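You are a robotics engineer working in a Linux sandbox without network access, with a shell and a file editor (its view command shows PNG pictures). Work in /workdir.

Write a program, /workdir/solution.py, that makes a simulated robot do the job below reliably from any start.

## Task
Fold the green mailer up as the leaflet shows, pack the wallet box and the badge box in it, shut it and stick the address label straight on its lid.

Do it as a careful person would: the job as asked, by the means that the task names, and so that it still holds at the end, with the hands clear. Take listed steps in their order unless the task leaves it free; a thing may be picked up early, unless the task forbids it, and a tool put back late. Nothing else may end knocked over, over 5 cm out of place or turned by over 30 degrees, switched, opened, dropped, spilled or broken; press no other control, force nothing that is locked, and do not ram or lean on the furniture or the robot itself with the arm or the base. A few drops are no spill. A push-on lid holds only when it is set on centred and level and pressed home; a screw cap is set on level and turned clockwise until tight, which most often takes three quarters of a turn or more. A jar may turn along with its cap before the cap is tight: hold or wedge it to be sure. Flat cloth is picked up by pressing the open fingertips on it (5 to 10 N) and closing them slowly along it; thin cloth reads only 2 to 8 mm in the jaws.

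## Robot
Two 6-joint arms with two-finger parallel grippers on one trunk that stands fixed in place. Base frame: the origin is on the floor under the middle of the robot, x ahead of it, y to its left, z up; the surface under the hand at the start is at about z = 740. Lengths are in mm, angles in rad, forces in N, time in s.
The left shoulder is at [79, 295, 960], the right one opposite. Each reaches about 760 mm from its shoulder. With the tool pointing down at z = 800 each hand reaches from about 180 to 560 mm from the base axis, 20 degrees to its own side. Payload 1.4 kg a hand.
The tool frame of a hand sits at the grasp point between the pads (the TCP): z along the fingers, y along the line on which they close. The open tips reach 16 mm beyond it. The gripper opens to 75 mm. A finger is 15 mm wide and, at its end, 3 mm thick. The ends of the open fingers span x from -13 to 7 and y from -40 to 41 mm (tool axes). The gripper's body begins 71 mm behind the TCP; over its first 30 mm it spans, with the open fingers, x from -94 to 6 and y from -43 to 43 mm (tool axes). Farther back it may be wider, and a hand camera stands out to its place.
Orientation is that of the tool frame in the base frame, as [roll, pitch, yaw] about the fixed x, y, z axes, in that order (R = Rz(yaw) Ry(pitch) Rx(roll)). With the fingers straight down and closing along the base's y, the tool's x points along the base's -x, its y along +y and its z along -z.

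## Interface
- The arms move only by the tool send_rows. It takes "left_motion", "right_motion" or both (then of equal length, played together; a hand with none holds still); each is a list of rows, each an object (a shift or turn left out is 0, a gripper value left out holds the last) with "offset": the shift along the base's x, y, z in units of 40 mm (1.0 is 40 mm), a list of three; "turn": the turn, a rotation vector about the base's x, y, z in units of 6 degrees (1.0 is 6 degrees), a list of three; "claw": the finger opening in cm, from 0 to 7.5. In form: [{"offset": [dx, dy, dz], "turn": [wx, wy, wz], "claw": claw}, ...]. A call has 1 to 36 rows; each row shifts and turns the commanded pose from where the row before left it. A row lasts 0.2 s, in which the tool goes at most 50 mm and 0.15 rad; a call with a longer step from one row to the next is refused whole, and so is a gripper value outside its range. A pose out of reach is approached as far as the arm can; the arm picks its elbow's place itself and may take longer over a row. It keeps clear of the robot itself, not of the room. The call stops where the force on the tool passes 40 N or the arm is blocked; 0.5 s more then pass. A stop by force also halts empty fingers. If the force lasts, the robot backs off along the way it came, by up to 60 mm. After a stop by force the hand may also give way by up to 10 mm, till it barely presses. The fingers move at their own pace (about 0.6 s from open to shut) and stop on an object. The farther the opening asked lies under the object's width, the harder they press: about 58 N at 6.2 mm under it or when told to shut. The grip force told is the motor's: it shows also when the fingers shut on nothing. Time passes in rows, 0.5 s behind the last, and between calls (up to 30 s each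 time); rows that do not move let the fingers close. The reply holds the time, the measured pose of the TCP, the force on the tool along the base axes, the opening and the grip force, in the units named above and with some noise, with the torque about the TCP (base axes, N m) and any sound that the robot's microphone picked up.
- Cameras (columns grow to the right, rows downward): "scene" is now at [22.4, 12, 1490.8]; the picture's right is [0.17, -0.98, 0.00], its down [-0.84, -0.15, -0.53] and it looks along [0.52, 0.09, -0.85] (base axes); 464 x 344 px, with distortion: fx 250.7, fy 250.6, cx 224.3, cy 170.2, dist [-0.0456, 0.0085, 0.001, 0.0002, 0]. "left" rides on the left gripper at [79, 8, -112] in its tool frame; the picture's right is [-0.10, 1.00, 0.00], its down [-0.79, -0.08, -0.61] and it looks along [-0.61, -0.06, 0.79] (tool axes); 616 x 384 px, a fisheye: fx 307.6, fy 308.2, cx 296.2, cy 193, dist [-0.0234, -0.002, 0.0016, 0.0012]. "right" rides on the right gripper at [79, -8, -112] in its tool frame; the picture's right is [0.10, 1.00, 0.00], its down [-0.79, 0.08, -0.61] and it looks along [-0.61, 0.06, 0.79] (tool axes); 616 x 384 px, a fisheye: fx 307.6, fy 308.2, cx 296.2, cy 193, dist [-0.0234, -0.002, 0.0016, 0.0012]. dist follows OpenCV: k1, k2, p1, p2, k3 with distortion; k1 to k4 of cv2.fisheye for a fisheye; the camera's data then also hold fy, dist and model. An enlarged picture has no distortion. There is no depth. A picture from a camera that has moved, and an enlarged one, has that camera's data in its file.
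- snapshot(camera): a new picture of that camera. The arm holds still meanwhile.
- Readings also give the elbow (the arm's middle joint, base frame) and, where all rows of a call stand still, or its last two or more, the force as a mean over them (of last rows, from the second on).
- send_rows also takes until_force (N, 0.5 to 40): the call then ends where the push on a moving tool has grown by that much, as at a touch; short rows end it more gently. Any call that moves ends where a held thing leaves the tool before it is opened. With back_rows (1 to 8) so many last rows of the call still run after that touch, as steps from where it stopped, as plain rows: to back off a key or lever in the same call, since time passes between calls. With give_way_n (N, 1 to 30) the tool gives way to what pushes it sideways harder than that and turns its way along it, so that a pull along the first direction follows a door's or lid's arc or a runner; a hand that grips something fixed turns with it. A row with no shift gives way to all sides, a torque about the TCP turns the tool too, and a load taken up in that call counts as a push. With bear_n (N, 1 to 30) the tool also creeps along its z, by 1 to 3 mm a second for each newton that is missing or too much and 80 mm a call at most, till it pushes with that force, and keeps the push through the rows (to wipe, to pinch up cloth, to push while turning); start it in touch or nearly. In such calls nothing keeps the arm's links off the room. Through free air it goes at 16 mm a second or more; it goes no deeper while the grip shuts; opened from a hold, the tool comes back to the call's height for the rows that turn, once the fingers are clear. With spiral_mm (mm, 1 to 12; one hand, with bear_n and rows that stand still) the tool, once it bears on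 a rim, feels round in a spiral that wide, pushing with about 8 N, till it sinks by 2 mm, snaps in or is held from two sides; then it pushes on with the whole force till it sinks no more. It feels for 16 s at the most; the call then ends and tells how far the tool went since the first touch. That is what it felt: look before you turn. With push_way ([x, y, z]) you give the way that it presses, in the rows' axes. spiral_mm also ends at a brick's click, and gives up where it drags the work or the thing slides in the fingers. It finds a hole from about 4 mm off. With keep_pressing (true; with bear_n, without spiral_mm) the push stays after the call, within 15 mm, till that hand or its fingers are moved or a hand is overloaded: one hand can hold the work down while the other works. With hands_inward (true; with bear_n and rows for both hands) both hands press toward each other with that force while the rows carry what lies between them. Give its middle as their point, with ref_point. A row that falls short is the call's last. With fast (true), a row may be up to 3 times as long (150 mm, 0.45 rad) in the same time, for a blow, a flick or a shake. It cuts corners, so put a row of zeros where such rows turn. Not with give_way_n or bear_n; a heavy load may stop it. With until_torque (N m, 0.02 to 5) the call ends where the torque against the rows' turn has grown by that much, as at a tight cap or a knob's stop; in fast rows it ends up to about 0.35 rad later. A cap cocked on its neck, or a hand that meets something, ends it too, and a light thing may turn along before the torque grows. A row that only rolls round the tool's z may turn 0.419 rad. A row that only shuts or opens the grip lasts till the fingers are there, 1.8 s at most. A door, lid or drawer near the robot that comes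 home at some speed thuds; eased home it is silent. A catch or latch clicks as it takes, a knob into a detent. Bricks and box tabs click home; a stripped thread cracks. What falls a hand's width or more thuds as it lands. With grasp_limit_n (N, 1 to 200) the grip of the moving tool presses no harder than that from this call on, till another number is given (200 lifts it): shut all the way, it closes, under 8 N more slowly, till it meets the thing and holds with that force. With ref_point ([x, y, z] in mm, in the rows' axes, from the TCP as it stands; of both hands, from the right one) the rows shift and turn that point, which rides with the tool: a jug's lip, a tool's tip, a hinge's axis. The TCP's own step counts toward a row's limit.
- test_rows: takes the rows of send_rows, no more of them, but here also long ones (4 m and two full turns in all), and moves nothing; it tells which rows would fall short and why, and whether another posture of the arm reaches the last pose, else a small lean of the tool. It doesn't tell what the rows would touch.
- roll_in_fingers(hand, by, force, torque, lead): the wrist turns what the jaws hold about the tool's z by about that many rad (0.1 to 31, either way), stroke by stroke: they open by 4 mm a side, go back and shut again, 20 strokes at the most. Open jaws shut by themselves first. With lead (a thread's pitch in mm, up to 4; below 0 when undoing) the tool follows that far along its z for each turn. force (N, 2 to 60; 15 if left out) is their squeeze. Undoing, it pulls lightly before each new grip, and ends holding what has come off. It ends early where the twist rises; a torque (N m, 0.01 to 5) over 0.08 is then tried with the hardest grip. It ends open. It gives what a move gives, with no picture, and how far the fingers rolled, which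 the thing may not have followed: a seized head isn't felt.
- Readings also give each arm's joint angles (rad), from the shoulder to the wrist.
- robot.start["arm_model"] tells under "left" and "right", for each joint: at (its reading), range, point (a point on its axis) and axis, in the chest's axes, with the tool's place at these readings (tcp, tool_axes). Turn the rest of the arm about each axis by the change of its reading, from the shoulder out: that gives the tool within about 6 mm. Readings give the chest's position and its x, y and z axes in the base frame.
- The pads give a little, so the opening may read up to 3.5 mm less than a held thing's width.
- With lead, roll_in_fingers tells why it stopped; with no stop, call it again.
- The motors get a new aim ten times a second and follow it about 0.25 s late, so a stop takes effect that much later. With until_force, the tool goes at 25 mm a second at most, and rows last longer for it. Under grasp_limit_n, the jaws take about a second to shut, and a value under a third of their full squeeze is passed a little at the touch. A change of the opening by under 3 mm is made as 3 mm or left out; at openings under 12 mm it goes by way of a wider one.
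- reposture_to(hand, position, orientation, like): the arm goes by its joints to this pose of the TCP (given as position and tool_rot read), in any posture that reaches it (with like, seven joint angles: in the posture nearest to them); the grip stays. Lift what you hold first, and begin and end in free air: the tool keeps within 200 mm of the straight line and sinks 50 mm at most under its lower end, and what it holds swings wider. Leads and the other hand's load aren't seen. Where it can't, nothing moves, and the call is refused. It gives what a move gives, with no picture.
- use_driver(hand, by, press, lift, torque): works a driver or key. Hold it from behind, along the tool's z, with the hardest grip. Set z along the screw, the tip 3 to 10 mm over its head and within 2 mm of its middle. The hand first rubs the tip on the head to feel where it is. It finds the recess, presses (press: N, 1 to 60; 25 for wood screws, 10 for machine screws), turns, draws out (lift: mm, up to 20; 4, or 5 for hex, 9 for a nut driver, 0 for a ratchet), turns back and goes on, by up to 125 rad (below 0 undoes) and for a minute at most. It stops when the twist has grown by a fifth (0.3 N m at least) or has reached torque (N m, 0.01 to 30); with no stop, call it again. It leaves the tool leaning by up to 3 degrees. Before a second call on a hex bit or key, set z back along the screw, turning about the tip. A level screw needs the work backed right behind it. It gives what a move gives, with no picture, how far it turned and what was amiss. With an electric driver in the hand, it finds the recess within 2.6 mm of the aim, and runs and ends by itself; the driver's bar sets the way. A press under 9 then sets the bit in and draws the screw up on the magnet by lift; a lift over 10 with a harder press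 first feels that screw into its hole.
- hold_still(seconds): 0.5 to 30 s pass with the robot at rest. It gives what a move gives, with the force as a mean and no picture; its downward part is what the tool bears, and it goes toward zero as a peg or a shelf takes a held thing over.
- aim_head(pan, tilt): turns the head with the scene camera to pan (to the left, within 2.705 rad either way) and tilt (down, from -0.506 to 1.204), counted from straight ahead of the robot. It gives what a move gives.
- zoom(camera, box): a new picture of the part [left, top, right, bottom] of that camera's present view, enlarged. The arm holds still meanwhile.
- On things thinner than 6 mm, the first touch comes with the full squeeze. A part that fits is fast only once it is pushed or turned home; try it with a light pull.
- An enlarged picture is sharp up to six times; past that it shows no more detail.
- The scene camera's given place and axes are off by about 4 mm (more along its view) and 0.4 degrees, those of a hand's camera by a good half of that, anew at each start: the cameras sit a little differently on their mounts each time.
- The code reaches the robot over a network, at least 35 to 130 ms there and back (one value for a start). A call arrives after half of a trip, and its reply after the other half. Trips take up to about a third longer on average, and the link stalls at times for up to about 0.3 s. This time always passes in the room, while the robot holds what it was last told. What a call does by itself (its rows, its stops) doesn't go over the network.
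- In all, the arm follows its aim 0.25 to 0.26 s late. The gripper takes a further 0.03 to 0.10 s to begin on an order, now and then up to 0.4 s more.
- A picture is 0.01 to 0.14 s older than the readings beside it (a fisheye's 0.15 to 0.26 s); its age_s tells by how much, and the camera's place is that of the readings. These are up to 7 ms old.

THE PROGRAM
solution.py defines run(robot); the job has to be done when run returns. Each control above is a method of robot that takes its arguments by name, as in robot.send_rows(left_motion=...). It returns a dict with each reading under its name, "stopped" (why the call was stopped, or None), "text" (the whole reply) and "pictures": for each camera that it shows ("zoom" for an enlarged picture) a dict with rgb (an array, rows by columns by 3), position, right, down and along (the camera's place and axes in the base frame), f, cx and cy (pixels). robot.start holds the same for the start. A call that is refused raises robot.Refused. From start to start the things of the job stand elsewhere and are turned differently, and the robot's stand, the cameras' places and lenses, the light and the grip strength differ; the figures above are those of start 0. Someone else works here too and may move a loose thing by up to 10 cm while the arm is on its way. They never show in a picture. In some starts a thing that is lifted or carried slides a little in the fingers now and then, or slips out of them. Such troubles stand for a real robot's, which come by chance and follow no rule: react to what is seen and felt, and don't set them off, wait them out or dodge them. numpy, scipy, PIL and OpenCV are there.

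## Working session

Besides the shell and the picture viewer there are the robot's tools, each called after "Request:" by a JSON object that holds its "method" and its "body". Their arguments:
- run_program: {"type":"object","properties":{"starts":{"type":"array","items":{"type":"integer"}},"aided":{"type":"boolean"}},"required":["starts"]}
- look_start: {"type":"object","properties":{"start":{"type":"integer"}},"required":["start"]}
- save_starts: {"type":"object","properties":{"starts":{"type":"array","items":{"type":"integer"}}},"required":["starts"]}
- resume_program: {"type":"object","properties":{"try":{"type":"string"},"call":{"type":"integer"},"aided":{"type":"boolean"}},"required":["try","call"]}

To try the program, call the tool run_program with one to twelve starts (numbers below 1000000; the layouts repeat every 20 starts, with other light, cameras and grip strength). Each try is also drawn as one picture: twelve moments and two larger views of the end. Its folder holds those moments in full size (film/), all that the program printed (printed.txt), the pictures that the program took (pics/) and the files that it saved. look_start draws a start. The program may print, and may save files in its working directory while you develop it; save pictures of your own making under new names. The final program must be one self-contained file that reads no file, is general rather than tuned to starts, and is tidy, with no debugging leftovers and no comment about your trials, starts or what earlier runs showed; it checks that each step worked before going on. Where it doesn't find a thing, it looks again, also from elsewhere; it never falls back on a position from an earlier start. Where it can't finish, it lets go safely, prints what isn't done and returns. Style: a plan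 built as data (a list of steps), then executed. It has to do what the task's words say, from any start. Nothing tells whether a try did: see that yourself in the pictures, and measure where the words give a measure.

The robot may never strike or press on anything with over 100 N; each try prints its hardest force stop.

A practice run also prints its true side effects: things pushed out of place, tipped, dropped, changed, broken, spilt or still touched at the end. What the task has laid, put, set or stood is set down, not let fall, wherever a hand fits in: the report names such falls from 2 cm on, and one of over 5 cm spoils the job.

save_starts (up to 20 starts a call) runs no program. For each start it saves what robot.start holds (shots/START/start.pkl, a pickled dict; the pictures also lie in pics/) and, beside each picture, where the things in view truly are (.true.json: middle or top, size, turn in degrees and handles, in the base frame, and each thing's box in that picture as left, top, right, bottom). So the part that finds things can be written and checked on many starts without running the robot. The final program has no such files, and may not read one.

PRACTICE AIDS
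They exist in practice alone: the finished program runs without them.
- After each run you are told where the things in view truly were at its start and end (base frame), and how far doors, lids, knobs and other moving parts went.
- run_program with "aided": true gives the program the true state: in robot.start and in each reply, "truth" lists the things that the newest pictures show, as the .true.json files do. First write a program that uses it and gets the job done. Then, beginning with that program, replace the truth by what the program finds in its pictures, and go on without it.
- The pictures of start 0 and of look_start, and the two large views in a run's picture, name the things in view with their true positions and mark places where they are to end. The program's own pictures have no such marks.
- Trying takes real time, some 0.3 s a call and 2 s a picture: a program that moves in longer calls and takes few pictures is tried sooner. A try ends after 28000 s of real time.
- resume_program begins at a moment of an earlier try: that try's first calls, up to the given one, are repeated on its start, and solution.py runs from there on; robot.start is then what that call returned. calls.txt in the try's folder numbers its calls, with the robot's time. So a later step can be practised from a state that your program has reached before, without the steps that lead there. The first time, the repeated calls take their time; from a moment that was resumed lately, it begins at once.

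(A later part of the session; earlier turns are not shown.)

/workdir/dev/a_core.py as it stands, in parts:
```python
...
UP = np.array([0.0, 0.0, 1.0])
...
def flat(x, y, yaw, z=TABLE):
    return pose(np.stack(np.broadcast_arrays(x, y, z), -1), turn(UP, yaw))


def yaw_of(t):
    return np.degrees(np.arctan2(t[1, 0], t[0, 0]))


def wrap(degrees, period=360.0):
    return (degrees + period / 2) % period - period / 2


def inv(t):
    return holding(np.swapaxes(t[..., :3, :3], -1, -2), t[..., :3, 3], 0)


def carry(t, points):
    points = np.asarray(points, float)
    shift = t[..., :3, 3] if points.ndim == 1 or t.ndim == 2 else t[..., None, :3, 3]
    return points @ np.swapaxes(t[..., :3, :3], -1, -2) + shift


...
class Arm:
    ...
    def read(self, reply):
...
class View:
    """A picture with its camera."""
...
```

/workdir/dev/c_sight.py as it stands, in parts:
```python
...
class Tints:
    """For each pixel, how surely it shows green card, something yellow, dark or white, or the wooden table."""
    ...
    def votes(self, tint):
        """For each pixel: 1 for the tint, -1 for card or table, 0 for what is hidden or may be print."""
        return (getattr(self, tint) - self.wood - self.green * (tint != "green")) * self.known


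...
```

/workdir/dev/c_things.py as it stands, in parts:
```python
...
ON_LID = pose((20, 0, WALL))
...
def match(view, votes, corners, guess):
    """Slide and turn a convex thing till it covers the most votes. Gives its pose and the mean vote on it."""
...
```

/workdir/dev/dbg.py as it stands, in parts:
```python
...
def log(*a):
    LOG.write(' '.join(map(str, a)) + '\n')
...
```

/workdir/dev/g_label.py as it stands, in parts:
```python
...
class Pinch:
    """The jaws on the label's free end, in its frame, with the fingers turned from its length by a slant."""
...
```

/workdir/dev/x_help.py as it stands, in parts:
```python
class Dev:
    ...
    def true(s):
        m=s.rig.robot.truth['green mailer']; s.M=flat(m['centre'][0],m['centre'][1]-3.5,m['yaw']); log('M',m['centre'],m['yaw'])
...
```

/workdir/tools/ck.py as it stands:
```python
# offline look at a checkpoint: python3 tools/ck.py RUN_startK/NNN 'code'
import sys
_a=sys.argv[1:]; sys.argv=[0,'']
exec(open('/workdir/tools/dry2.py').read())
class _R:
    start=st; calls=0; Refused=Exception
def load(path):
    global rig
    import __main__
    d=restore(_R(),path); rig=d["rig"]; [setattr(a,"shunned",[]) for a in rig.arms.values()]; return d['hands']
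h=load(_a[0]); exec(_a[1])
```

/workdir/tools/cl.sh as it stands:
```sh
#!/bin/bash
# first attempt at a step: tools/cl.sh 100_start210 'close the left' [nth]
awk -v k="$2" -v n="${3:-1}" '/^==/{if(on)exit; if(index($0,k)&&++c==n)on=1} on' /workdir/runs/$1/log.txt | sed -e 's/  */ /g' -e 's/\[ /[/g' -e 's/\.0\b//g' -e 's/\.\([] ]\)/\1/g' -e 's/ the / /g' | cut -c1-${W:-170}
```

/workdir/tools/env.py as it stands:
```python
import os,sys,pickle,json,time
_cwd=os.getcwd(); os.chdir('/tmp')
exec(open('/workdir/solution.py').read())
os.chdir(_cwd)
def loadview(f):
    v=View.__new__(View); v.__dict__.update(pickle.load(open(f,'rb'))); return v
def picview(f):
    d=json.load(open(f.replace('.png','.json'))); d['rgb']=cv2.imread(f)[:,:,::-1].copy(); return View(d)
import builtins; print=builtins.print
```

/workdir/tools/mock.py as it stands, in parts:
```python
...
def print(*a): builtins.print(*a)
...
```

```bash
cd /workdir; tools/cl.sh 114_start705 'tuck the flap' 1 | cut -c1-170; grep -E '^==|AIM|IN add|PRINT|DRAG|AT ' runs/114_start705/log.txt | sed -e 's/  */ /g' | cut -c1-170
```

```text
== 585 tuck flap in t2124 cpu42
 need lower lid 0.9
587 bear l -86,-1,59 m2,1,2 f1,1,-18 w50 
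589 settl r 21,-27,170 m2,-3,-2 f0,0,0 w49 LOW=90
590 settl r 21,-28,167 m1,-2,1 f0,0,0 w49 
591 astri r 21,-33,115 m1,0,-2 f0,0,-1 w49 RWT=94
592 follo r 22,-38,109 m1,1,0 f0,0,0 w49 L=54
593 follo r 22,-33,104 m0,1,1 f0,1,-1 w49 L=57 TF=70
594 follo r 22,-24,102 m0,-1,-1 f0,2,-1 w46 L=67
595 follo r 22,-25,97 m0,5,1 f-1,4,-3 w42 L=71
596 follo r 23,-25,96 m0,5,2 f0,4,-2 w42 L=72
597 follo r 23,-24,96 m-1,4,2 f0,4,-2 w42 M=[395,87,741]-81
598 follo r 21,-9,100 m1,-7,-2 f1,2,1 w36 L=74 LOW=89 M=[407,85,741]-74 TF=66
599 follo r 23,-11,97 m0,-6,1 f1,1,1 w36 L=75
600 follo r 22,-12,97 m0,-5,1 f1,0,1 w36 
601 follo r 25,-15,91 m-2,2,7 f2,0,2 w31 L=78 M=[408,85,741]-73
602 follo r 23,-14,92 m-1,1,6 f2,-1,3 w31 L=77
603 follo r 23,-12,95 m-1,-1,3 f1,0,3 w31 L=75
604 follo r 15,-15,99 m7,0,-3 f1,0,2 w31 L=73
605 follo r 18,-14,97 m4,-1,-1 f2,0,2 w31 L=74
606 follo r 20,-14,95 m3,0,1 f2,0,2 w31 L=75
607 follo r 30,-17,82 m-8,-1,6 f2,-1,2 w31 L=83
608 follo r 25,-18,84 m-3,0,5 f2,-2,4 w31 L=82
609 follo r 24,-18,85 m-2,0,4 f1,-2,4 w31 L=81
610 follo r 15,-20,88 m7,-1,-6 f0,0,0 w31 L=80
611 follo r 16,-20,87 m6,-1,-5 f1,0,0 w31 L=81
612 follo r 22,-23,80 m1,2,2 f1,0,0 w31 
613 tuck_ r 29,-55,63 m-6,2,5 f-1,0,-13 w75 FW=91 L=86 LOW=90 RFE=89 TF=44
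615 clear r 54,-56,94 m3,0,3 f2,-1,2 w75 FW=90 L=69 M=[409,85,741]-73 RWT=94 TF=52
617 clear l -95,-1,101 m0,1,1 f-1,0,2 w50 BW=90 L=53 LOW=89
SEEN L=80(54) F=95(52) [406 87] -73 [409, 85, 741] -73 fit 27,27
LID L=55 F=50 [406 87] -73 [409, 85, 741] -73 fit 18,18
== 537 fold the flap t1918 cpu1
== 554 press the lid home t0 cpu5
== 566 fold the flap again t2044 cpu30
== 585 tuck the flap in t2124 cpu42
== 623 fold the flap again t2217 cpu54
== 646 tuck the flap in t2292 cpu65
== 678 fold the flap again t2382 cpu80
== 702 tuck the flap in t2466 cpu92
== 733 lay the label on the lid t2559 cpu106
 AIM 744 left fit 0.027 share -0.65 seen [54.7 31.3 61. ] 3.9 true [ 426.9 -150.1 75. ] 2.0 0 0 M [425.0, 96.0, 741.0] -83.0 [422.8 97.6] -83.2
PRINT Trying to lay the label on the lid: the label isn't between the fingers.
AT address label [ 329. -344.] -81 [1. 2.] -0.0 0
 IN address label [ 426.9 -150.1 75. ] 2.0 0 [814.0, 816.0]
== 752 lay the label on the lid t0 cpu111
 AIM 764 left fit 0.024 share -0.66 seen [54.8 31.3 61. ] 7.1 true [ 433.7 -143.9 75. ] 7.0 0 0 M [425.0, 96.0, 741.0] -83.0 [423.2 99. ] -83.1
PRINT Trying to lay the label on the lid: the label isn't between the fingers.
AT address label [ 336. -351.] -76 [0. 1.] -0.0 0
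 IN address label [ 433.7 -143.9 75. ] 7.0 0 [814.0, 816.0]
== 772 lay the label on the lid t0 cpu115
 AIM 784 left fit 0.028 share -0.66 seen [54.8 31.3 61. ] 9.7 true [ 431. -141.6 75. ] 8.0 0 0 M [425.0, 96.0, 741.0] -83.0 [423.3 97.9] -83.1
PRINT Trying to lay the label on the lid: the label isn't between the fingers.
AT address label [ 338. -348.] -75 [0. 2.] -0.1 0
 IN address label [ 431. -141.6 75. ] 8.0 0 [814.0, 816.0]
== 792 lay the label on the lid t0 cpu120
 AIM 805 left fit 0.035 share 0.8 seen [15.8 -3. 61. ] 10.3 true [16. -1. 89.] 12.0 35 0 M [425.0, 96.0, 741.0] -83.0 [423.8 99.4] -82.8
 AIM 807 left fit 0.032 share 0.84 seen [14.5 10. 61. ] 6.1 true [15.2 9.2 70. ] 6.0 7 0 M [425.0, 96.0, 741.0] -83.0 [424.1 99.3] -82.8
 AIM 810 left fit 0.024 share 0.78 seen [20.6 10.5 61. ] 4.2 true [19.7 9.6 71. ] 3.0 3 0 M [422.0, 94.0, 741.0] -86.0 [420.6 97.2] -85.0
 AIM 815 left fit 0.021 share 0.79 seen [21. 10.9 61. ] 4.9 true [20.5 9.9 72. ] 3.0 5 0 M [415.0, 97.0, 741.0] -87.0 [413.1 100.1] -86.1
 AIM 820 left fit 0.02 share 0.8 seen [21. 11. 61.] 4.6 true [20.2 9.6 72. ] 4.0 5 0 M [410.0, 97.0, 741.0] -89.0 [407.6 100. ] -88.0
 IN address label [21. 8. 61.] 3.0 3 [799.0, 803.0]
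== 829 smooth the label down t0 cpu130
 DRAG to [470. 70.] -100
 IN address label [21.8 8.9 60. ] 3.0 3 [798.0, 803.0]
PRINT DONE
```

```bash
cd /workdir; tools/cl.sh 114_start705 'fold the flap t' 1 | cut -c1-150 | tail -22;  tools/cl.sh 114_start705 'fold the flap again' 1 | cut -c1-150 | tail -12; for n in 2 3; do tools/cl.sh 114_start705 'tuck the flap' $n | cut -c1-150; tools/cl.sh 114_start705 'fold the flap again' $((n+1)) | cut -c1-150 | tail -4; done
```

```text
== 537 fold flap t1918 cpu1
 need fold flap 1.5
 need hold lid 1.5
539 pinch l -60,46,76 m1,3,19 f0,0,-1 w0 BW=90 FW=89 L=44 LBE=89 LFE=89 LIW=87 LLW=95 LOW=89 LWT=92 M=[402,97,741]-84 RLW=94 TF=73 t0
541 follo r 11,36,204 m4,-1,-5 f-1,0,-1 w10 
542 follo r 23,7,160 m-8,20,26 f0,0,0 w28 RWT=94
543 follo r 9,30,167 m6,-2,6 f1,0,1 w42 FW=89
544 follo r 10,37,164 m5,-6,-5 f0,0,0 w45 
545 follo r 10,37,156 m5,-4,-11 f-1,0,-1 w45 RWT=94
546 follo r 11,35,152 m4,-3,-7 f0,0,-1 w45 
547 follo r 13,35,148 m2,-3,-3 f0,0,-1 w45 
548 fold_ r 14,36,144 m1,-3,-1 f0,0,-1 w42 M=[401,97,741]-84
550 fold_ r 15,11,191 m0,0,11 f2,-1,3 w72 FW=89
552 fold_ l -150,51,129 m1,-4,-2 f0,0,0 w36 BW=91 M=[398,95,741]-82
SEEN L=72(45) [395 98] -82 [398, 95, 741] -82 fit 43,27
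 need lower lid 0.9
568 bear l -87,-1,59 m3,1,2 f2,1,-18 w50 BW=90 L=53 LBE=89
570 astri r 0,-38,108 m3,-3,-3 f0,0,0 w75 L=55 LOW=90 RWT=94 TF=62
571 refol r 1,-39,107 m3,-4,-4 f0,0,-1 w75 
572 refol r 1,-35,104 m3,-2,0 f1,0,1 w69 L=59 TF=64
573 refol r -1,-33,102 m4,2,3 f2,-1,2 w60 L=64 TF=65
574 refol r -4,-27,106 m7,4,2 f2,-1,2 w51 L=69
575 refol r -4,-15,114 m7,-1,-3 f0,0,0 w45 L=67
577 refol r 3,-44,146 m0,1,8 f3,-1,3 w75 BW=90 L=53
579 clear l -95,-1,102 m-1,0,1 f-1,0,1 w50 LOW=89 M=[394,87,741]-81
SEEN L=66(54) F=49(65) [391 89] -80 [394, 87, 741] -81 fit 35,29
LID L=55 F=64 [391 89] -80 [394, 87, 741] -81 fit 19,19
== 646 tuck flap in t2292 cpu65
 need lower lid 0.9
648 bear r 87,-1,56 m-3,1,5 f-1,1,-17 w50 BW=90 RBE=89 RFE=89 RIW=84 RLW=94 ROW=89 RWT=94
650 astri l -23,-32,117 m0,0,-2 f1,1,-2 w49 L=50 LWT=92 M=[407,85,741]-72
651 follo l -23,-36,110 m1,1,1 f0,0,-1 w49 L=53
652 follo l -24,-29,108 m2,-2,-1 f1,1,-2 w49 L=56 TF=71
653 follo l -24,-23,104 m2,-1,-1 f2,2,-3 w46 L=65
654 follo l -24,-24,98 m2,5,2 f2,3,-4 w44 L=70
655 follo l -25,-25,96 m3,6,4 f1,4,-3 w44 L=71
656 follo l -25,-24,96 m3,4,4 f2,4,-2 w44 TF=72
657 follo l -24,-16,97 m2,1,2 f3,4,-2 w38 L=72 M=[413,89,742]-77 TF=77
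658 follo l -9,5,121 m-13,-17,-22 f0,1,0 w29 L=59 M=[420,92,741]-80 TF=66
659 follo l -28,-13,100 m5,1,0 f1,1,-2 w29 L=72
660 follo l -28,-15,99 m5,2,0 f1,1,-2 w29 L=71
661 follo l -26,-22,92 m4,7,3 f2,2,-3 w29 
662 follo l -26,-22,92 m4,7,4 f2,2,-3 w30 
663 follo l -25,-20,93 m3,5,3 f3,2,-2 w30 TF=68
664 follo l -25,-21,87 m3,3,2 f4,5,-4 w30 L=75 TF=73
665 follo l -25,-21,87 m3,3,2 f4,4,-4 w30 
666 follo l -25,-21,86 m3,3,2 f3,3,-3 w30 
667 follo l -24,-22,82 m2,1,0 f5,5,-4 w30 L=78 TF=74
668 tuck_ l -31,-53,64 m9,1,4 f3,-1,-14 w75 FW=91 L=86 LFE=89 TF=40
670 clear l -58,-52,101 m0,-3,-2 f0,0,0 w75 L=66 LWT=92 ROW=90 TF=52
672 clear r 98,-1,94 m-1,2,6 f1,0,2 w50 BW=90 FW=90 L=53 ROW=89
SEEN L=80(54) F=95(52) [417 95] -80 [420, 92, 741] -80 fit 28,28
LID L=55 F=50 [417 95] -80 [420, 92, 741] -80 fit 20,20
694 refol l -5,-42,149 m3,0,4 f-1,-1,1 w75 BW=89 L=53 TF=66
696 clear r 104,-5,92 m-2,1,5 f1,0,1 w51 RIW=85 ROW=89
SEEN L=69(54) F=50(67) [417 96] -80 [420, 93, 741] -80 fit 29,22
LID L=55 F=66 [417 96] -80 [420, 93, 741] -80 fit 17,17
== 702 tuck flap in t2466 cpu92
 need lower lid 0.9
704 bear r 89,-2,54 m-6,2,7 f-1,1,-17 w50 
707 bear r 82,-4,57 m-3,4,4 f-2,1,-17 w50 
709 settl l -3,-32,163 m2,3,4 f0,0,0 w49 ROW=90
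710 settl l -1,-29,168 m0,0,-1 f0,0,0 w49 
711 astri l 1,-30,116 m-2,-3,-3 f0,0,-1 w49 LWT=92
712 follo l 1,-35,110 m-3,-1,-2 f0,0,0 w49 L=54
713 follo l 0,-33,106 m-1,1,-1 f1,2,-3 w49 TF=72
714 follo l -3,-27,99 m2,2,1 f0,2,-3 w46 L=58 TF=84
715 follo l -3,-22,97 m2,2,1 f1,4,-3 w43 L=60 TF=96
716 follo l -4,-22,94 m3,5,3 f1,3,-2 w37 L=61 M=[421,94,741]-81 TF=103
717 follo l -4,-20,95 m3,3,3 f1,4,-1 w37 L=60 M=[421,94,742]-81 TF=107
718 follo l -4,-17,96 m3,1,2 f2,4,-2 w37 TF=110
719 follo l -4,-12,97 m2,-1,0 f3,4,-2 w29 L=58 LIW=87 M=[425,96,742]-83 ROW=89 TF=121
720 follo l -4,-13,95 m3,-2,0 f2,3,-1 w29 L=60
721 follo l -5,-17,87 m3,-1,1 f2,2,-1 w29 L=65 LFE=89
722 follo l -4,-19,83 m2,-2,-1 f4,4,-4 w29 L=69 TF=120
723 tuck_ l -9,-56,58 m7,3,9 f0,-1,-9 w75 FW=89 L=91 M=[425,96,741]-83 ROW=90 TF=88
725 clear l -28,-56,99 m-2,-2,0 f0,0,1 w75 
727 clear r 104,-5,91 m-2,2,5 f1,0,1 w50 BW=91 ROW=89
SEEN L=80(91) F=95(88) [422 99] -83 [425, 96, 741] -83 fit 24,24
LID L=90 [422 99] -83 [425, 96, 741] -83 fit 15,15
```

```bash
cd /workdir; tools/cl.sh 114_start705 'lay the label' 1 | cut -c1-150 | head -20; tools/cl.sh 114_start705 'lay the label' 2 | cut -c1-150 | head -12; tools/cl.sh 114_start705 'lay the label' 4 | cut -c1-150; tail -5 runs/114_start705/calls.txt; ls runs/114_start705/pics | tail -40 | tr '\n' ' '
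```

```text
== 733 lay label on lid t2559 cpu106
 need take label to lid 0.84
 need hold label down 1.07
736 settl r 478,-180,70 m-1,1,1 f-1,0,-1 w36 LBE=89 LFE=89 LIW=87 LOW=89
737 settl r 476,-180,69 m1,0,2 f0,0,0 w36 
738 take_ r 459,-183,66 m-11,9,9 f-2,2,0 w19 ROW=89 RWT=94
739 take_ r 428,-170,142 m2,0,3 f1,0,1 w0 RIW=85 RLW=94
743 aim_l r 35,-25,110 m0,1,-1 f0,0,0 w0 BW=91 FW=89 L=91 RBE=89 TF=88
 AIM 744 left fit 0.027 share -0.65 seen [54.7 31.3 61 ] 3.9 true [426.9 -150.1 75 ] 2 0 0 M [425, 96, 741] -83 [422.8 97.6] -83.2
PRINT Trying to lay label on lid: label isn't between fingers.
745 clear l 1,-17,214 m-2,1,-3 f0,0,0 w75 
747 clear r 74,-35,125 m-1,0,5 f2,-1,1 w22 
SEEN [422 99] -83 [425, 96, 741] -83 fit 27,24
AT address label [329 -344] -81 [1 2] -0 0
 IN address label [426.9 -150.1 75 ] 2 0 [814, 816]
== 752 lay label on lid t0 cpu111
 need take label to lid 0.98
 need hold label down 1.07
755 take_ r 455,-184,67 m-13,9,8 f-2,1,1 w16 LBE=89 LFE=89 LIW=87 LOW=89
756 take_ r 424,-170,143 m0,0,2 f1,0,1 w0 RIW=85 RLW=94
760 aim_l r 34,-26,109 m0,2,1 f0,0,0 w0 BW=91 FW=89 L=91 RBE=89 TF=88
761 settl r 34,-27,106 m1,3,4 f0,0,0 w0 
762 settl r 35,-25,105 m-1,1,5 f1,0,0 w0 
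763 settl r 35,-23,110 m-1,-1,0 f1,0,0 w0 
 AIM 764 left fit 0.024 share -0.66 seen [54.8 31.3 61 ] 7.1 true [433.7 -143.9 75 ] 7 0 0 M [425, 96, 741] -83 [423.2 99 ] -83.1
PRINT Trying to lay label on lid: label isn't between fingers.
765 clear l -2,-14,212 m-1,2,-1 f0,0,0 w75 
== 792 lay label on lid t0 cpu120
 need take label to lid 0.69
 need hold label down 1.09
795 take_ r 450,-167,66 m-2,3,9 f0,0,1 w17 LBE=89 LFE=89 LIW=87 LOW=89
796 take_ r 428,-156,143 m3,-1,2 f1,-1,2 w0 RLW=94
801 aim_l r 33,-26,109 m1,2,0 f-1,0,0 w0 BW=91 FW=89 L=91 RBE=89 TF=88
802 settl r 32,-24,109 m1,1,1 f0,0,0 w0 
803 settl r 34,-27,105 m-1,3,4 f0,0,0 w0 
804 settl r 35,-25,108 m-1,1,2 f0,0,0 w0 
 AIM 805 left fit 0.035 share 0.8 seen [15.8 -3 61 ] 10.3 true [16 -1 89] 12 35 0 M [425, 96, 741] -83 [423.8 99.4] -82.8
806 aim_l r 39,-20,71 m-1,1,1 f0,0,0 w0 
 AIM 807 left fit 0.032 share 0.84 seen [14.5 10 61 ] 6.1 true [15.2 9.2 70 ] 6 7 0 M [425, 96, 741] -83 [424.1 99.3] -82.8
808 aim_l r 43,-26,68 m-1,0,4 f1,0,1 w0 L=90 M=[422,93,741]-86 TF=89
809 settl r 42,-26,72 m0,0,0 f1,0,1 w0 L=85 M=[422,94,741]-86 TF=93
 AIM 810 left fit 0.024 share 0.78 seen [20.6 10.5 61 ] 4.2 true [19.7 9.6 71 ] 3 3 0 M [422, 94, 741] -86 [420.6 97.2] -85
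811 aim_l r 41,-28,73 m-1,0,-1 f0,0,1 w0 M=[416,94,741]-87
812 settl r 39,-28,73 m1,0,-1 f-1,0,0 w0 L=84 M=[415,96,742]-87 TF=95
813 settl r 38,-28,74 m2,0,-2 f0,0,0 w0 M=[415,97,741]-87 TF=94
814 settl r 38,-27,74 m2,-1,-2 f0,0,0 w0 
 AIM 815 left fit 0.021 share 0.79 seen [21 10.9 61 ] 4.9 true [20.5 9.9 72 ] 3 5 0 M [415, 97, 741] -87 [413.1 100.1] -86.1
816 aim_l r 42,-25,74 m-1,-3,-2 f-1,1,-1 w0 M=[412,96,741]-89
817 settl r 41,-26,74 m1,-2,-2 f0,0,0 w0 M=[410,97,741]-89
818 settl r 42,-27,73 m0,-1,-1 f0,0,-1 w0 
819 settl r 42,-27,74 m0,-1,-2 f0,0,-1 w0 
 AIM 820 left fit 0.02 share 0.8 seen [21 11 61] 4.6 true [20.2 9.6 72 ] 4 5 0 M [410, 97, 741] -89 [407.6 100 ] -88
822 lay_l r 40,-23,73 m1,-6,-6 f-1,0,-1 w0 BW=90 L=85 M=[408,98,741]-90 TF=93
822 lay_l l 20,17,83 m0,0,0 f1,0,-1 w31 
823 bear l 19,19,65 m1,-2,0 f1,0,-7 w31 BW=91 L=89 M=[407,97,741]-90 TF=90
824 lay_l r 69,-44,90 m-4,1,6 f1,-1,1 w8 L=91 TF=88
SEEN [404 99] -90 [407, 97, 741] -90 fit 35,32,24,21,20,24
 IN address label [21 8 61] 3 3 [799, 803]
864 2948.7 s zoom
865 2954.1 s send_rows
866 2954.2 s snapshot
867 2954.3 s zoom
868 2968.6 s send_rows
847_left.json 847_left.png 852_zoom.json 852_zoom.png 857_zoom.json 857_zoom.png 858_zoom.json 858_zoom.png 859_scene.json 859_scene.png 860_zoom.json 860_zoom.png 862_zoom.json 862_zoom.png 868_left.json 868_left.png 873_zoom.json 873_zoom.png 875_zoom.json 875_zoom.png 878_zoom.json 878_zoom.png 883_zoom.json 883_zoom.png 888_zoom.json 888_zoom.png 896_zoom.json 896_zoom.png 897_zoom.json 897_zoom.png 911_zoom.json 911_zoom.png 932_zoom.json 932_zoom.png 933_zoom.json 933_zoom.png 935_left.json 935_left.png 936_zoom.json 936_zoom.png 
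```

```bash
cd /workdir; grep -n "def find_label" -A32 dev/d_look.py; sed -n 100,129p dev/c_model.py; timeout 300 python3 tools/ck.py 114_start705/733 '
sc,p,pick,lay=plan_label(h); print(sc,p.slant,p.grip[:3,0],pick,lay)
edge=np.array([(-4,2.5,16),(-20,5,0),(-38,11,-20),(-55,17,-33),(-70,22,-45),(7,2.5,16),(7,6,-5),(7,22,-45)],float)
for slant in (0,30,45,60,75):
  for face in (-1,1):
    o=[]
    for pitch in (20,30,40,50):
        p=Pinch(slant,face); path,w=p.picking(pitch); m=[]
        for T,wi in zip(path[1:4],w[1:4]):
            s=-np.sign(T[2,1]); P=carry(T,np.vstack([edge*(1,s,1)+(0,s*wi/2,0),edge*(1,0,1)+(0,s*wi/2,0)]))
            m.append(np.maximum(-14-P[:,1],P[:,2]).min())
        o.append(np.round(m))
    print(slant,face,o)
'; python3 - <<'EOF'
import glob,json,numpy as np
o=[]
for f in sorted(glob.glob('/workdir/shots/*/pics/*scene*.true.json')+glob.glob('/workdir/shots/*/*scene*.true.json')):
    t={x['name']:x for x in json.load(open(f))} if isinstance(json.load(open(f)),list) else json.load(open(f))
    try:
        L,F=t['address label'],t['label feeder']; a=np.radians(F['yaw']); d=np.subtract(L['centre'],F['centre'])[:2]
        o.append((round(d@(np.cos(a),np.sin(a))),round(d@(-np.sin(a),np.cos(a))),round(L['yaw']-F['yaw'])))
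    except Exception as e: o.append(repr(e)[:30])
print(o[:24])
EOF
```

```text
100:def find_label(hands):
101-    def finder(view):
102-        place, score = spot_label(view, on_table(hands))
103-        return close_look(hands, view, block("label", place, LABEL), "white") if score > 0.3 else None
104-
105-    hands.label = search(hands, "label", finder)
106-    hands.things["feeder"] = block("feeder", hands.label @ pose((0, 40, -FEEDER[2])), np.add(FEEDER, (14, 14, 0)))
107-    hands.things["label"] = block("label", hands.label, np.add(LABEL, (10, 10, 4)), low=-6)
108-
109-
110-def find_box(hands, name):
111-    def finder(view):
112-        if "feeder" in hands.things:
113-            hide(view, block("feeder", hands.things["feeder"].frame, np.add(FEEDER, 16)).corners())
114-        place, score = spot_box(view, name, on_table(hands, -450))
115-        return close_look(hands, view, block(name, place, GOODS[name]), COLOURS[name]) if score > 0.3 else None
116-
117-    hands.things[name] = block(name, search(hands, name, finder), GOODS[name])
118-
119-
120-def find_boxes(hands):
121-    for name in GOODS:
122-        find_box(hands, name)
123-
124-
125-def come_over(hands, name, tool, claw):
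126-    """Bring the left hand over a box and see that this still lies where it did."""
127-    hands.travel("left", tool, claw)
128-    view, box = without_arms(hands, hands.rig.look("left")), hands.things[name]
129-    place, share = match(view, Tints(view).votes(COLOURS[name]), carry(inv(box.frame), box.corners()), box.frame)
130-    if share < 0.15 or np.linalg.norm(carry(place @ inv(box.frame), box.corners()) - box.corners(), axis=1).max() > 14:
131-        raise Trouble(f"the {name} isn't where it was")
132-    return place @ inv(box.frame)
    body += [(-44, 0, -105, 31), (-44, 0, -135, 31), (-44, 0, -166, 36), (8, 0, -122, 10), (32, 0, -122, 10),
             (56, 0, -122, 10), (84, 0, -121, 22)]
    return np.array(finger), np.array(body, float)


FINGER, BODY = hand_balls()
FINGERS = 2 * len(FINGER)
ARM_RADII = np.array([35, 40, 36, 36, 38, 48, 42, 42])
RADII = np.r_[FINGER[:, 3], FINGER[:, 3], BODY[:, 3], ARM_RADII]
# The gap wanted around each ball: small near the fingertips, which are meant to touch things.
WANTED = np.r_[np.tile(0.2 * np.linalg.norm(FINGER[:, :3] - TIP, axis=1), 2).clip(0, 10),
               [12] * len(BODY), [15] * len(ARM_RADII)]
# Toward the other arm the robot wants more room around each wrist motor.
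SHY = RADII + 22 * (np.arange(len(RADII)) == FINGERS + len(BODY))
TOP = block("table", pose(), (4000, 4000, TABLE))
ROBOT = [block("robot", pose((0, 0, 0)), (312, 860, 905))] + \
        [block("robot", pose((60, y, 0)), (90, 90, 1000), low=880) for y in (-300, 300)]
COARSE = np.r_[0:FINGERS:3, FINGERS:len(RADII)]
AMPLE = 1.5


def balls(arm, tools, width):
    """The middles of the balls that fill an arm, for tool poses and an opening."""
    own = np.vstack([(FINGER[:, :3] + (0, width / 2, 0)) * (1, way, 1) for way in (1, -1)] + [BODY[:, :3]])
    root, elbow, knuckle, _, motor = np.moveaxis(arm.forward(arm.solve(tools)[0])[1], -2, 0)
    links = [motor] + [knuckle + (elbow - knuckle) * t for t in np.linspace(0, 1, 5)]
    links += [elbow + (root - elbow) * t for t in (0.3, 0.6)]
    return np.concatenate([carry(tools, own), np.stack(links, -2)], -2)


0.8380685564138268 75 [-0.3 -1.   0. ] 40 28
0 -1 [array([14., 14., 14.]), array([14., 14., 14.]), array([14., 14., 14.]), array([14., 14., 14.])]
0 1 [array([14., 14., 14.]), array([14., 14., 14.]), array([14., 14., 14.]), array([14., 14., 14.])]
30 -1 [array([12., 12., 12.]), array([12., 12., 12.]), array([12., 12., 12.]), array([12., 12., 12.])]
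30 1 [array([12., 12., 12.]), array([12., 12., 12.]), array([12., 12., 12.]), array([12., 12., 12.])]
45 -1 [array([ 7., 10., 10.]), array([9., 9., 9.]), array([ 6.,  8., 10.]), array([5., 9., 9.])]
45 1 [array([11., 11., 11.]), array([11., 11., 11.]), array([11., 11., 11.]), array([11., 11., 11.])]
60 -1 [array([-11.,  -2.,   0.]), array([-4.,  4.,  4.]), array([-2.,  4.,  6.]), array([-2.,  7.,  9.])]
60 1 [array([10., 10., 10.]), array([10., 10., 10.]), array([10., 10., 10.]), array([10., 10., 10.])]
75 -1 [array([-11.,  -2.,   0.]), array([-6.,  2.,  4.]), array([-3.,  4.,  6.]), array([-4.,  7.,  9.])]
75 1 [array([9., 9., 9.]), array([9., 9., 9.]), array([9., 9., 9.]), array([9., 9., 9.])]
["KeyError('address label')", "KeyError('address label')", "KeyError('address label')", "KeyError('address label')", "KeyError('address label')", "KeyError('address label')", "KeyError('address label')", "KeyError('address label')", "KeyError('address label')", "KeyError('address label')", "KeyError('address label')", "KeyError('address label')", "KeyError('address label')", "KeyError('address label')", "KeyError('address label')", "KeyError('address label')", "KeyError('address label')", "KeyError('address label')", "KeyError('address label')", "KeyError('address label')"]
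```

```bash
cd /workdir; for r in 111 112 113; do for d in runs/${r}_start*; do echo -n "${d: -3} "; grep -m1 -E '^[0-9]+ take_ r' $d/log.txt | awk '{printf "%s %s %s | ", $5,$6,$7}'; awk '/^== .*bend the lid/{exit} {for(i=1;i<=NF;i++) if($i ~ /^L=-?[0-9]+$/ && $1 ~ /^[0-9]+$/) l=$i} END{printf "before bend %s ", l}' $d/log.txt; awk '/^==/{if(on)exit; if(index($0,"bend the lid"))on=1} on && /bend_|clear/{for(i=1;i<=NF;i++) if($i ~ /^L=/) printf "%s(%s) ", $i,$5}' $d/log.txt; echo; done; done
```

```text
500 m-1,-1,-3 f0,0,0 w1 | before bend L=-0 L=75(m-2,-6,0) L=46(m0,-2,-1) 
501 m5,-1,-13 f0,-1,-2 w0 | before bend L=-1 L=75(m0,-4,0) L=45(m3,-2,0) 
502 before bend L=0 L=75(m0,-1,1) L=46(m1,-1,3) 
504 m-3,-4,-7 f0,0,-1 w1 | before bend L=-1 L=61(m2,-12,-8) L=36(m-4,3,4) 
505 before bend L=-1 L=38(m1,-29,-19) L=18(m-4,-4,5) 
506 before bend L=-1 L=74(m0,-7,0) L=45(m0,-3,4) 
510 m0,-2,-4 f0,-1,0 w1 | before bend L=-0 L=71(m1,-8,0) L=43(m-1,-1,3) 
511 m-1,-1,-4 f0,0,0 w0 | before bend L=-1 L=74(m2,-2,1) L=45(m3,7,6) 
513 m-7,8,-10 f-2,1,-3 w1 | before bend L=-1 L=73(m-1,-6,0) L=44(m1,-2,0) 
514 m8,0,-4 f0,0,0 w0 | before bend L=0 L=73(m0,-6,-1) L=44(m1,-2,2) 
516 m3,10,1 f0,1,-1 w14 | before bend L=-1 L=73(m1,-7,-2) L=45(m-1,0,3) 
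518 m7,10,6 f1,2,0 w15 | before bend L=-1 L=74(m-3,-5,-1) L=45(m1,-1,3) 
602 m-1,-6,-10 f0,-1,0 w0 | before bend L=0 L=74(m2,-8,1) L=45(m1,-4,-3) 
603 before bend L=-1 L=86(m-10,9,11) L=53(m-5,4,5) 
604 before bend L=1 L=70(m-3,-7,-2) L=42(m0,-1,-2) 
605 m-11,8,-1 f-2,1,-1 w4 | before bend L=-1 L=37(m2,-31,-20) L=23(m-8,-2,11) L=18(m-5,4,10) 
606 m0,-5,-5 f-1,-1,0 w1 | before bend L=-1 L=76(m2,-5,1) L=46(m3,-1,3) 
607 m1,1,-3 f0,0,0 w0 | before bend L=-1 L=75(m1,-7,3) L=46(m2,-1,0) 
608 m1,4,9 f1,-1,0 w11 | before bend L=-0 L=75(m1,-2,2) L=45(m1,4,3) 
609 before bend L=0 
610 before bend L=-1 L=72(m-3,-8,1) L=44(m-4,1,7) 
611 m-1,-1,-6 f0,0,-1 w0 | before bend L=-1 L=74(m-2,-1,1) L=44(m-2,3,4) 
612 before bend L=-0 
615 before bend L=1 L=75(m2,-3,0) L=46(m1,0,4) 
700 m1,2,-2 f0,0,0 w1 | before bend L=-0 L=74(m0,-2,1) L=45(m2,1,3) 
701 m-2,0,-2 f0,0,0 w0 | before bend L=-0 L=75(m1,-2,0) L=45(m-1,-1,-2) 
702 m0,-2,-14 f0,-1,-2 w0 | before bend L=1 L=74(m4,0,2) L=45(m5,0,0) 
703 before bend L=-0 
704 m-4,-4,-7 f-1,3,-4 w2 | before bend L=-0 L=71(m-2,-10,1) L=43(m-3,-1,7) 
705 before bend L=-1 L=34(m5,-34,-19) L=20(m0,-6,9) L=16(m2,-1,6) 
709 m2,-5,-15 f0,-1,-2 w0 | before bend L=-1 L=68(m1,-15,-2) L=41(m0,-1,7) 
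710 m-3,-1,-4 f0,1,0 w0 | before bend L=-1 L=61(m1,-17,-4) L=37(m-1,-1,0) 
711 m1,1,-4 f0,0,0 w1 | before bend L=0 L=74(m-1,-4,1) L=45(m0,0,3) 
712 m3,-1,-9 f0,0,-1 w0 | before bend L=-1 L=72(m2,-9,-2) L=44(m-3,-1,6) 
715 before bend L=0 L=75(m-3,-1,1) L=46(m-5,8,8) 
719 before bend L=0 L=74(m3,-2,-2) L=45(m7,3,3) 
```

```bash
cd /workdir; cat > tools/lab6.py <<'EOF'
import sys
_b=sys.argv[1:]; sys.argv=[0,'']
exec(open('/workdir/tools/dry2.py').read())
import glob,pickle,re
SP={'700':(60,28),'701':(45,36),'702':(15,28),'704':(45,28),'709':(45,36),'710':(30,36),'711':(45,28),'712':(30,28),'607':(60,28),'608':(60,28),'611':(-30,28),'606':(-15,20),'602':(0,28),'705':(75,28)}
def outl(p,slope,height):
    points, slope = np.array([(x, y, 0) for x in (-30, 30) for y in np.linspace(-42.5, 42.5, 5)]), np.radians(slope)
    aloft = np.minimum((points - p.point) @ p.along, height / np.sin(slope))
    return points + np.outer(aloft * (np.cos(slope) - 1), p.along) + np.outer(height - aloft * np.sin(slope), UP)
for run in _b:
  for d in sorted(glob.glob(f'/workdir/runs/{run}_start*')):
    t=open(d+'/log.txt').read(); A=re.findall(r'  AIM (\d+) (\w+) .*?share (\S+) seen \[(.*?)\] (\S+) true \[(.*?)\] (\S+) (\d+) \d+ M .*?\] \S+ \[(.*?)\] (\S+)',t)
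    A=[a for a in A if float(a[2])>.2]
    if len(A)<2 or d[-3:] not in SP: continue
    s,pitch=SP[d[-3:]]; p=Pinch(s,1); a,b=A[:2]; F=lambda x:np.array(x.split(),float)[:2]
    want=F(b[3])-((20,4 if run=='114' else 0)-F(a[3]))
    D=pickle.load(open(f'{d}/{int(a[0]):03d}aim.view','rb')); v=View.__new__(View); v.__dict__.update(D)
    P=flat(*map(float,a[8].split()),float(a[9])); votes=Tints(v).votes('white'); r=[]
    for slope in (pitch,pitch+5):
        seen,share=match(v,votes,outl(p,slope,82*np.sin(np.radians(pitch))+10),P@ON_LID); r.append(f"{(carry(inv(P),seen[:3,3])[:2]-want).round()} {wrap(yaw_of(seen)-yaw_of(P),180)-float(b[4]):.1f} s{share:.2f}")
    print(d[-3:],a[1],s,pitch,'low without fix',want.round(),b[4],'old err',(F(a[3])-want).round(),'new err',r,flush=True)
EOF
python3 tools/lab6.py 112 113 114
```

```text
602 left 0 28 low without fix [18. -5.] 5.4 old err [10. -3.] new err ['[1. 2.] -2.2 s0.80', '[2. 5.] -4.8 s0.86']
606 scene -15 20 low without fix [19. -3.] -2.9 old err [ -3. -18.] new err ['[-0. -7.] 2.6 s0.44', '[ 0. -1.] 2.9 s0.50']
607 left 60 28 low without fix [22.  2.] 4.1 old err [ 6. -1.] new err ['[0. 2.] -3.1 s0.73', '[0. 3.] -3.5 s0.76']
608 left 60 28 low without fix [22.  2.] 2.2 old err [ 6. -3.] new err ['[1. 0.] -3.5 s0.84', '[1. 1.] -3.5 s0.85']
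611 scene -30 28 low without fix [21. -0.] -0.3 old err [-0.  1.] new err ['[-1. -1.] 3.5 s0.84', '[-0.  0.] 1.3 s0.89']
700 left 60 28 low without fix [22.  2.] 5.4 old err [ 8. -0.] new err ['[ 2. -2.] -4.4 s0.76', '[ 1. -1.] -4.4 s0.80']
701 left 45 36 low without fix [15.  0.] 7.6 old err [15.  1.] new err ['[ 4. -3.] -9.8 s0.73', '[ 3. -1.] -7.9 s0.81']
702 left 15 28 low without fix [16.  0.] 5.7 old err [  8. -11.] new err ['[ 3. -5.] 1.3 s0.66', '[ 3. -3.] 0.0 s0.70']
704 left 45 28 low without fix [14. -5.] 15.0 old err [ 8. -6.] new err ['[ 2. -1.] -1.0 s0.73', '[1. 1.] -1.3 s0.77']
709 left 45 36 low without fix [16.  1.] 12.7 old err [13.  3.] new err ['[ 4. -5.] -13.0 s0.67', '[ 3. -3.] -10.8 s0.76']
710 left 30 36 low without fix [ 24. -10.] 8.3 old err [ 8. -0.] new err ['[-4.  5.] -4.2 s0.65', '[-4.  8.] -5.8 s0.72']
711 left 45 28 low without fix [19.  5.] 5.1 old err [ 6. -8.] new err ['[ 0. -3.] -2.2 s0.83', '[ 0. -1.] -2.6 s0.87']
712 left 30 28 low without fix [23.  3.] 3.2 old err [  5. -10.] new err ['[-0. -4.] -1.0 s0.71', '[-0. -1.] -2.6 s0.76']
705 left 75 28 low without fix [10.  3.] 6.1 old err [ 6. -6.] new err ['[-1. -6.] 3.4 s0.65', '[-2. -3.] 3.4 s0.67']
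```

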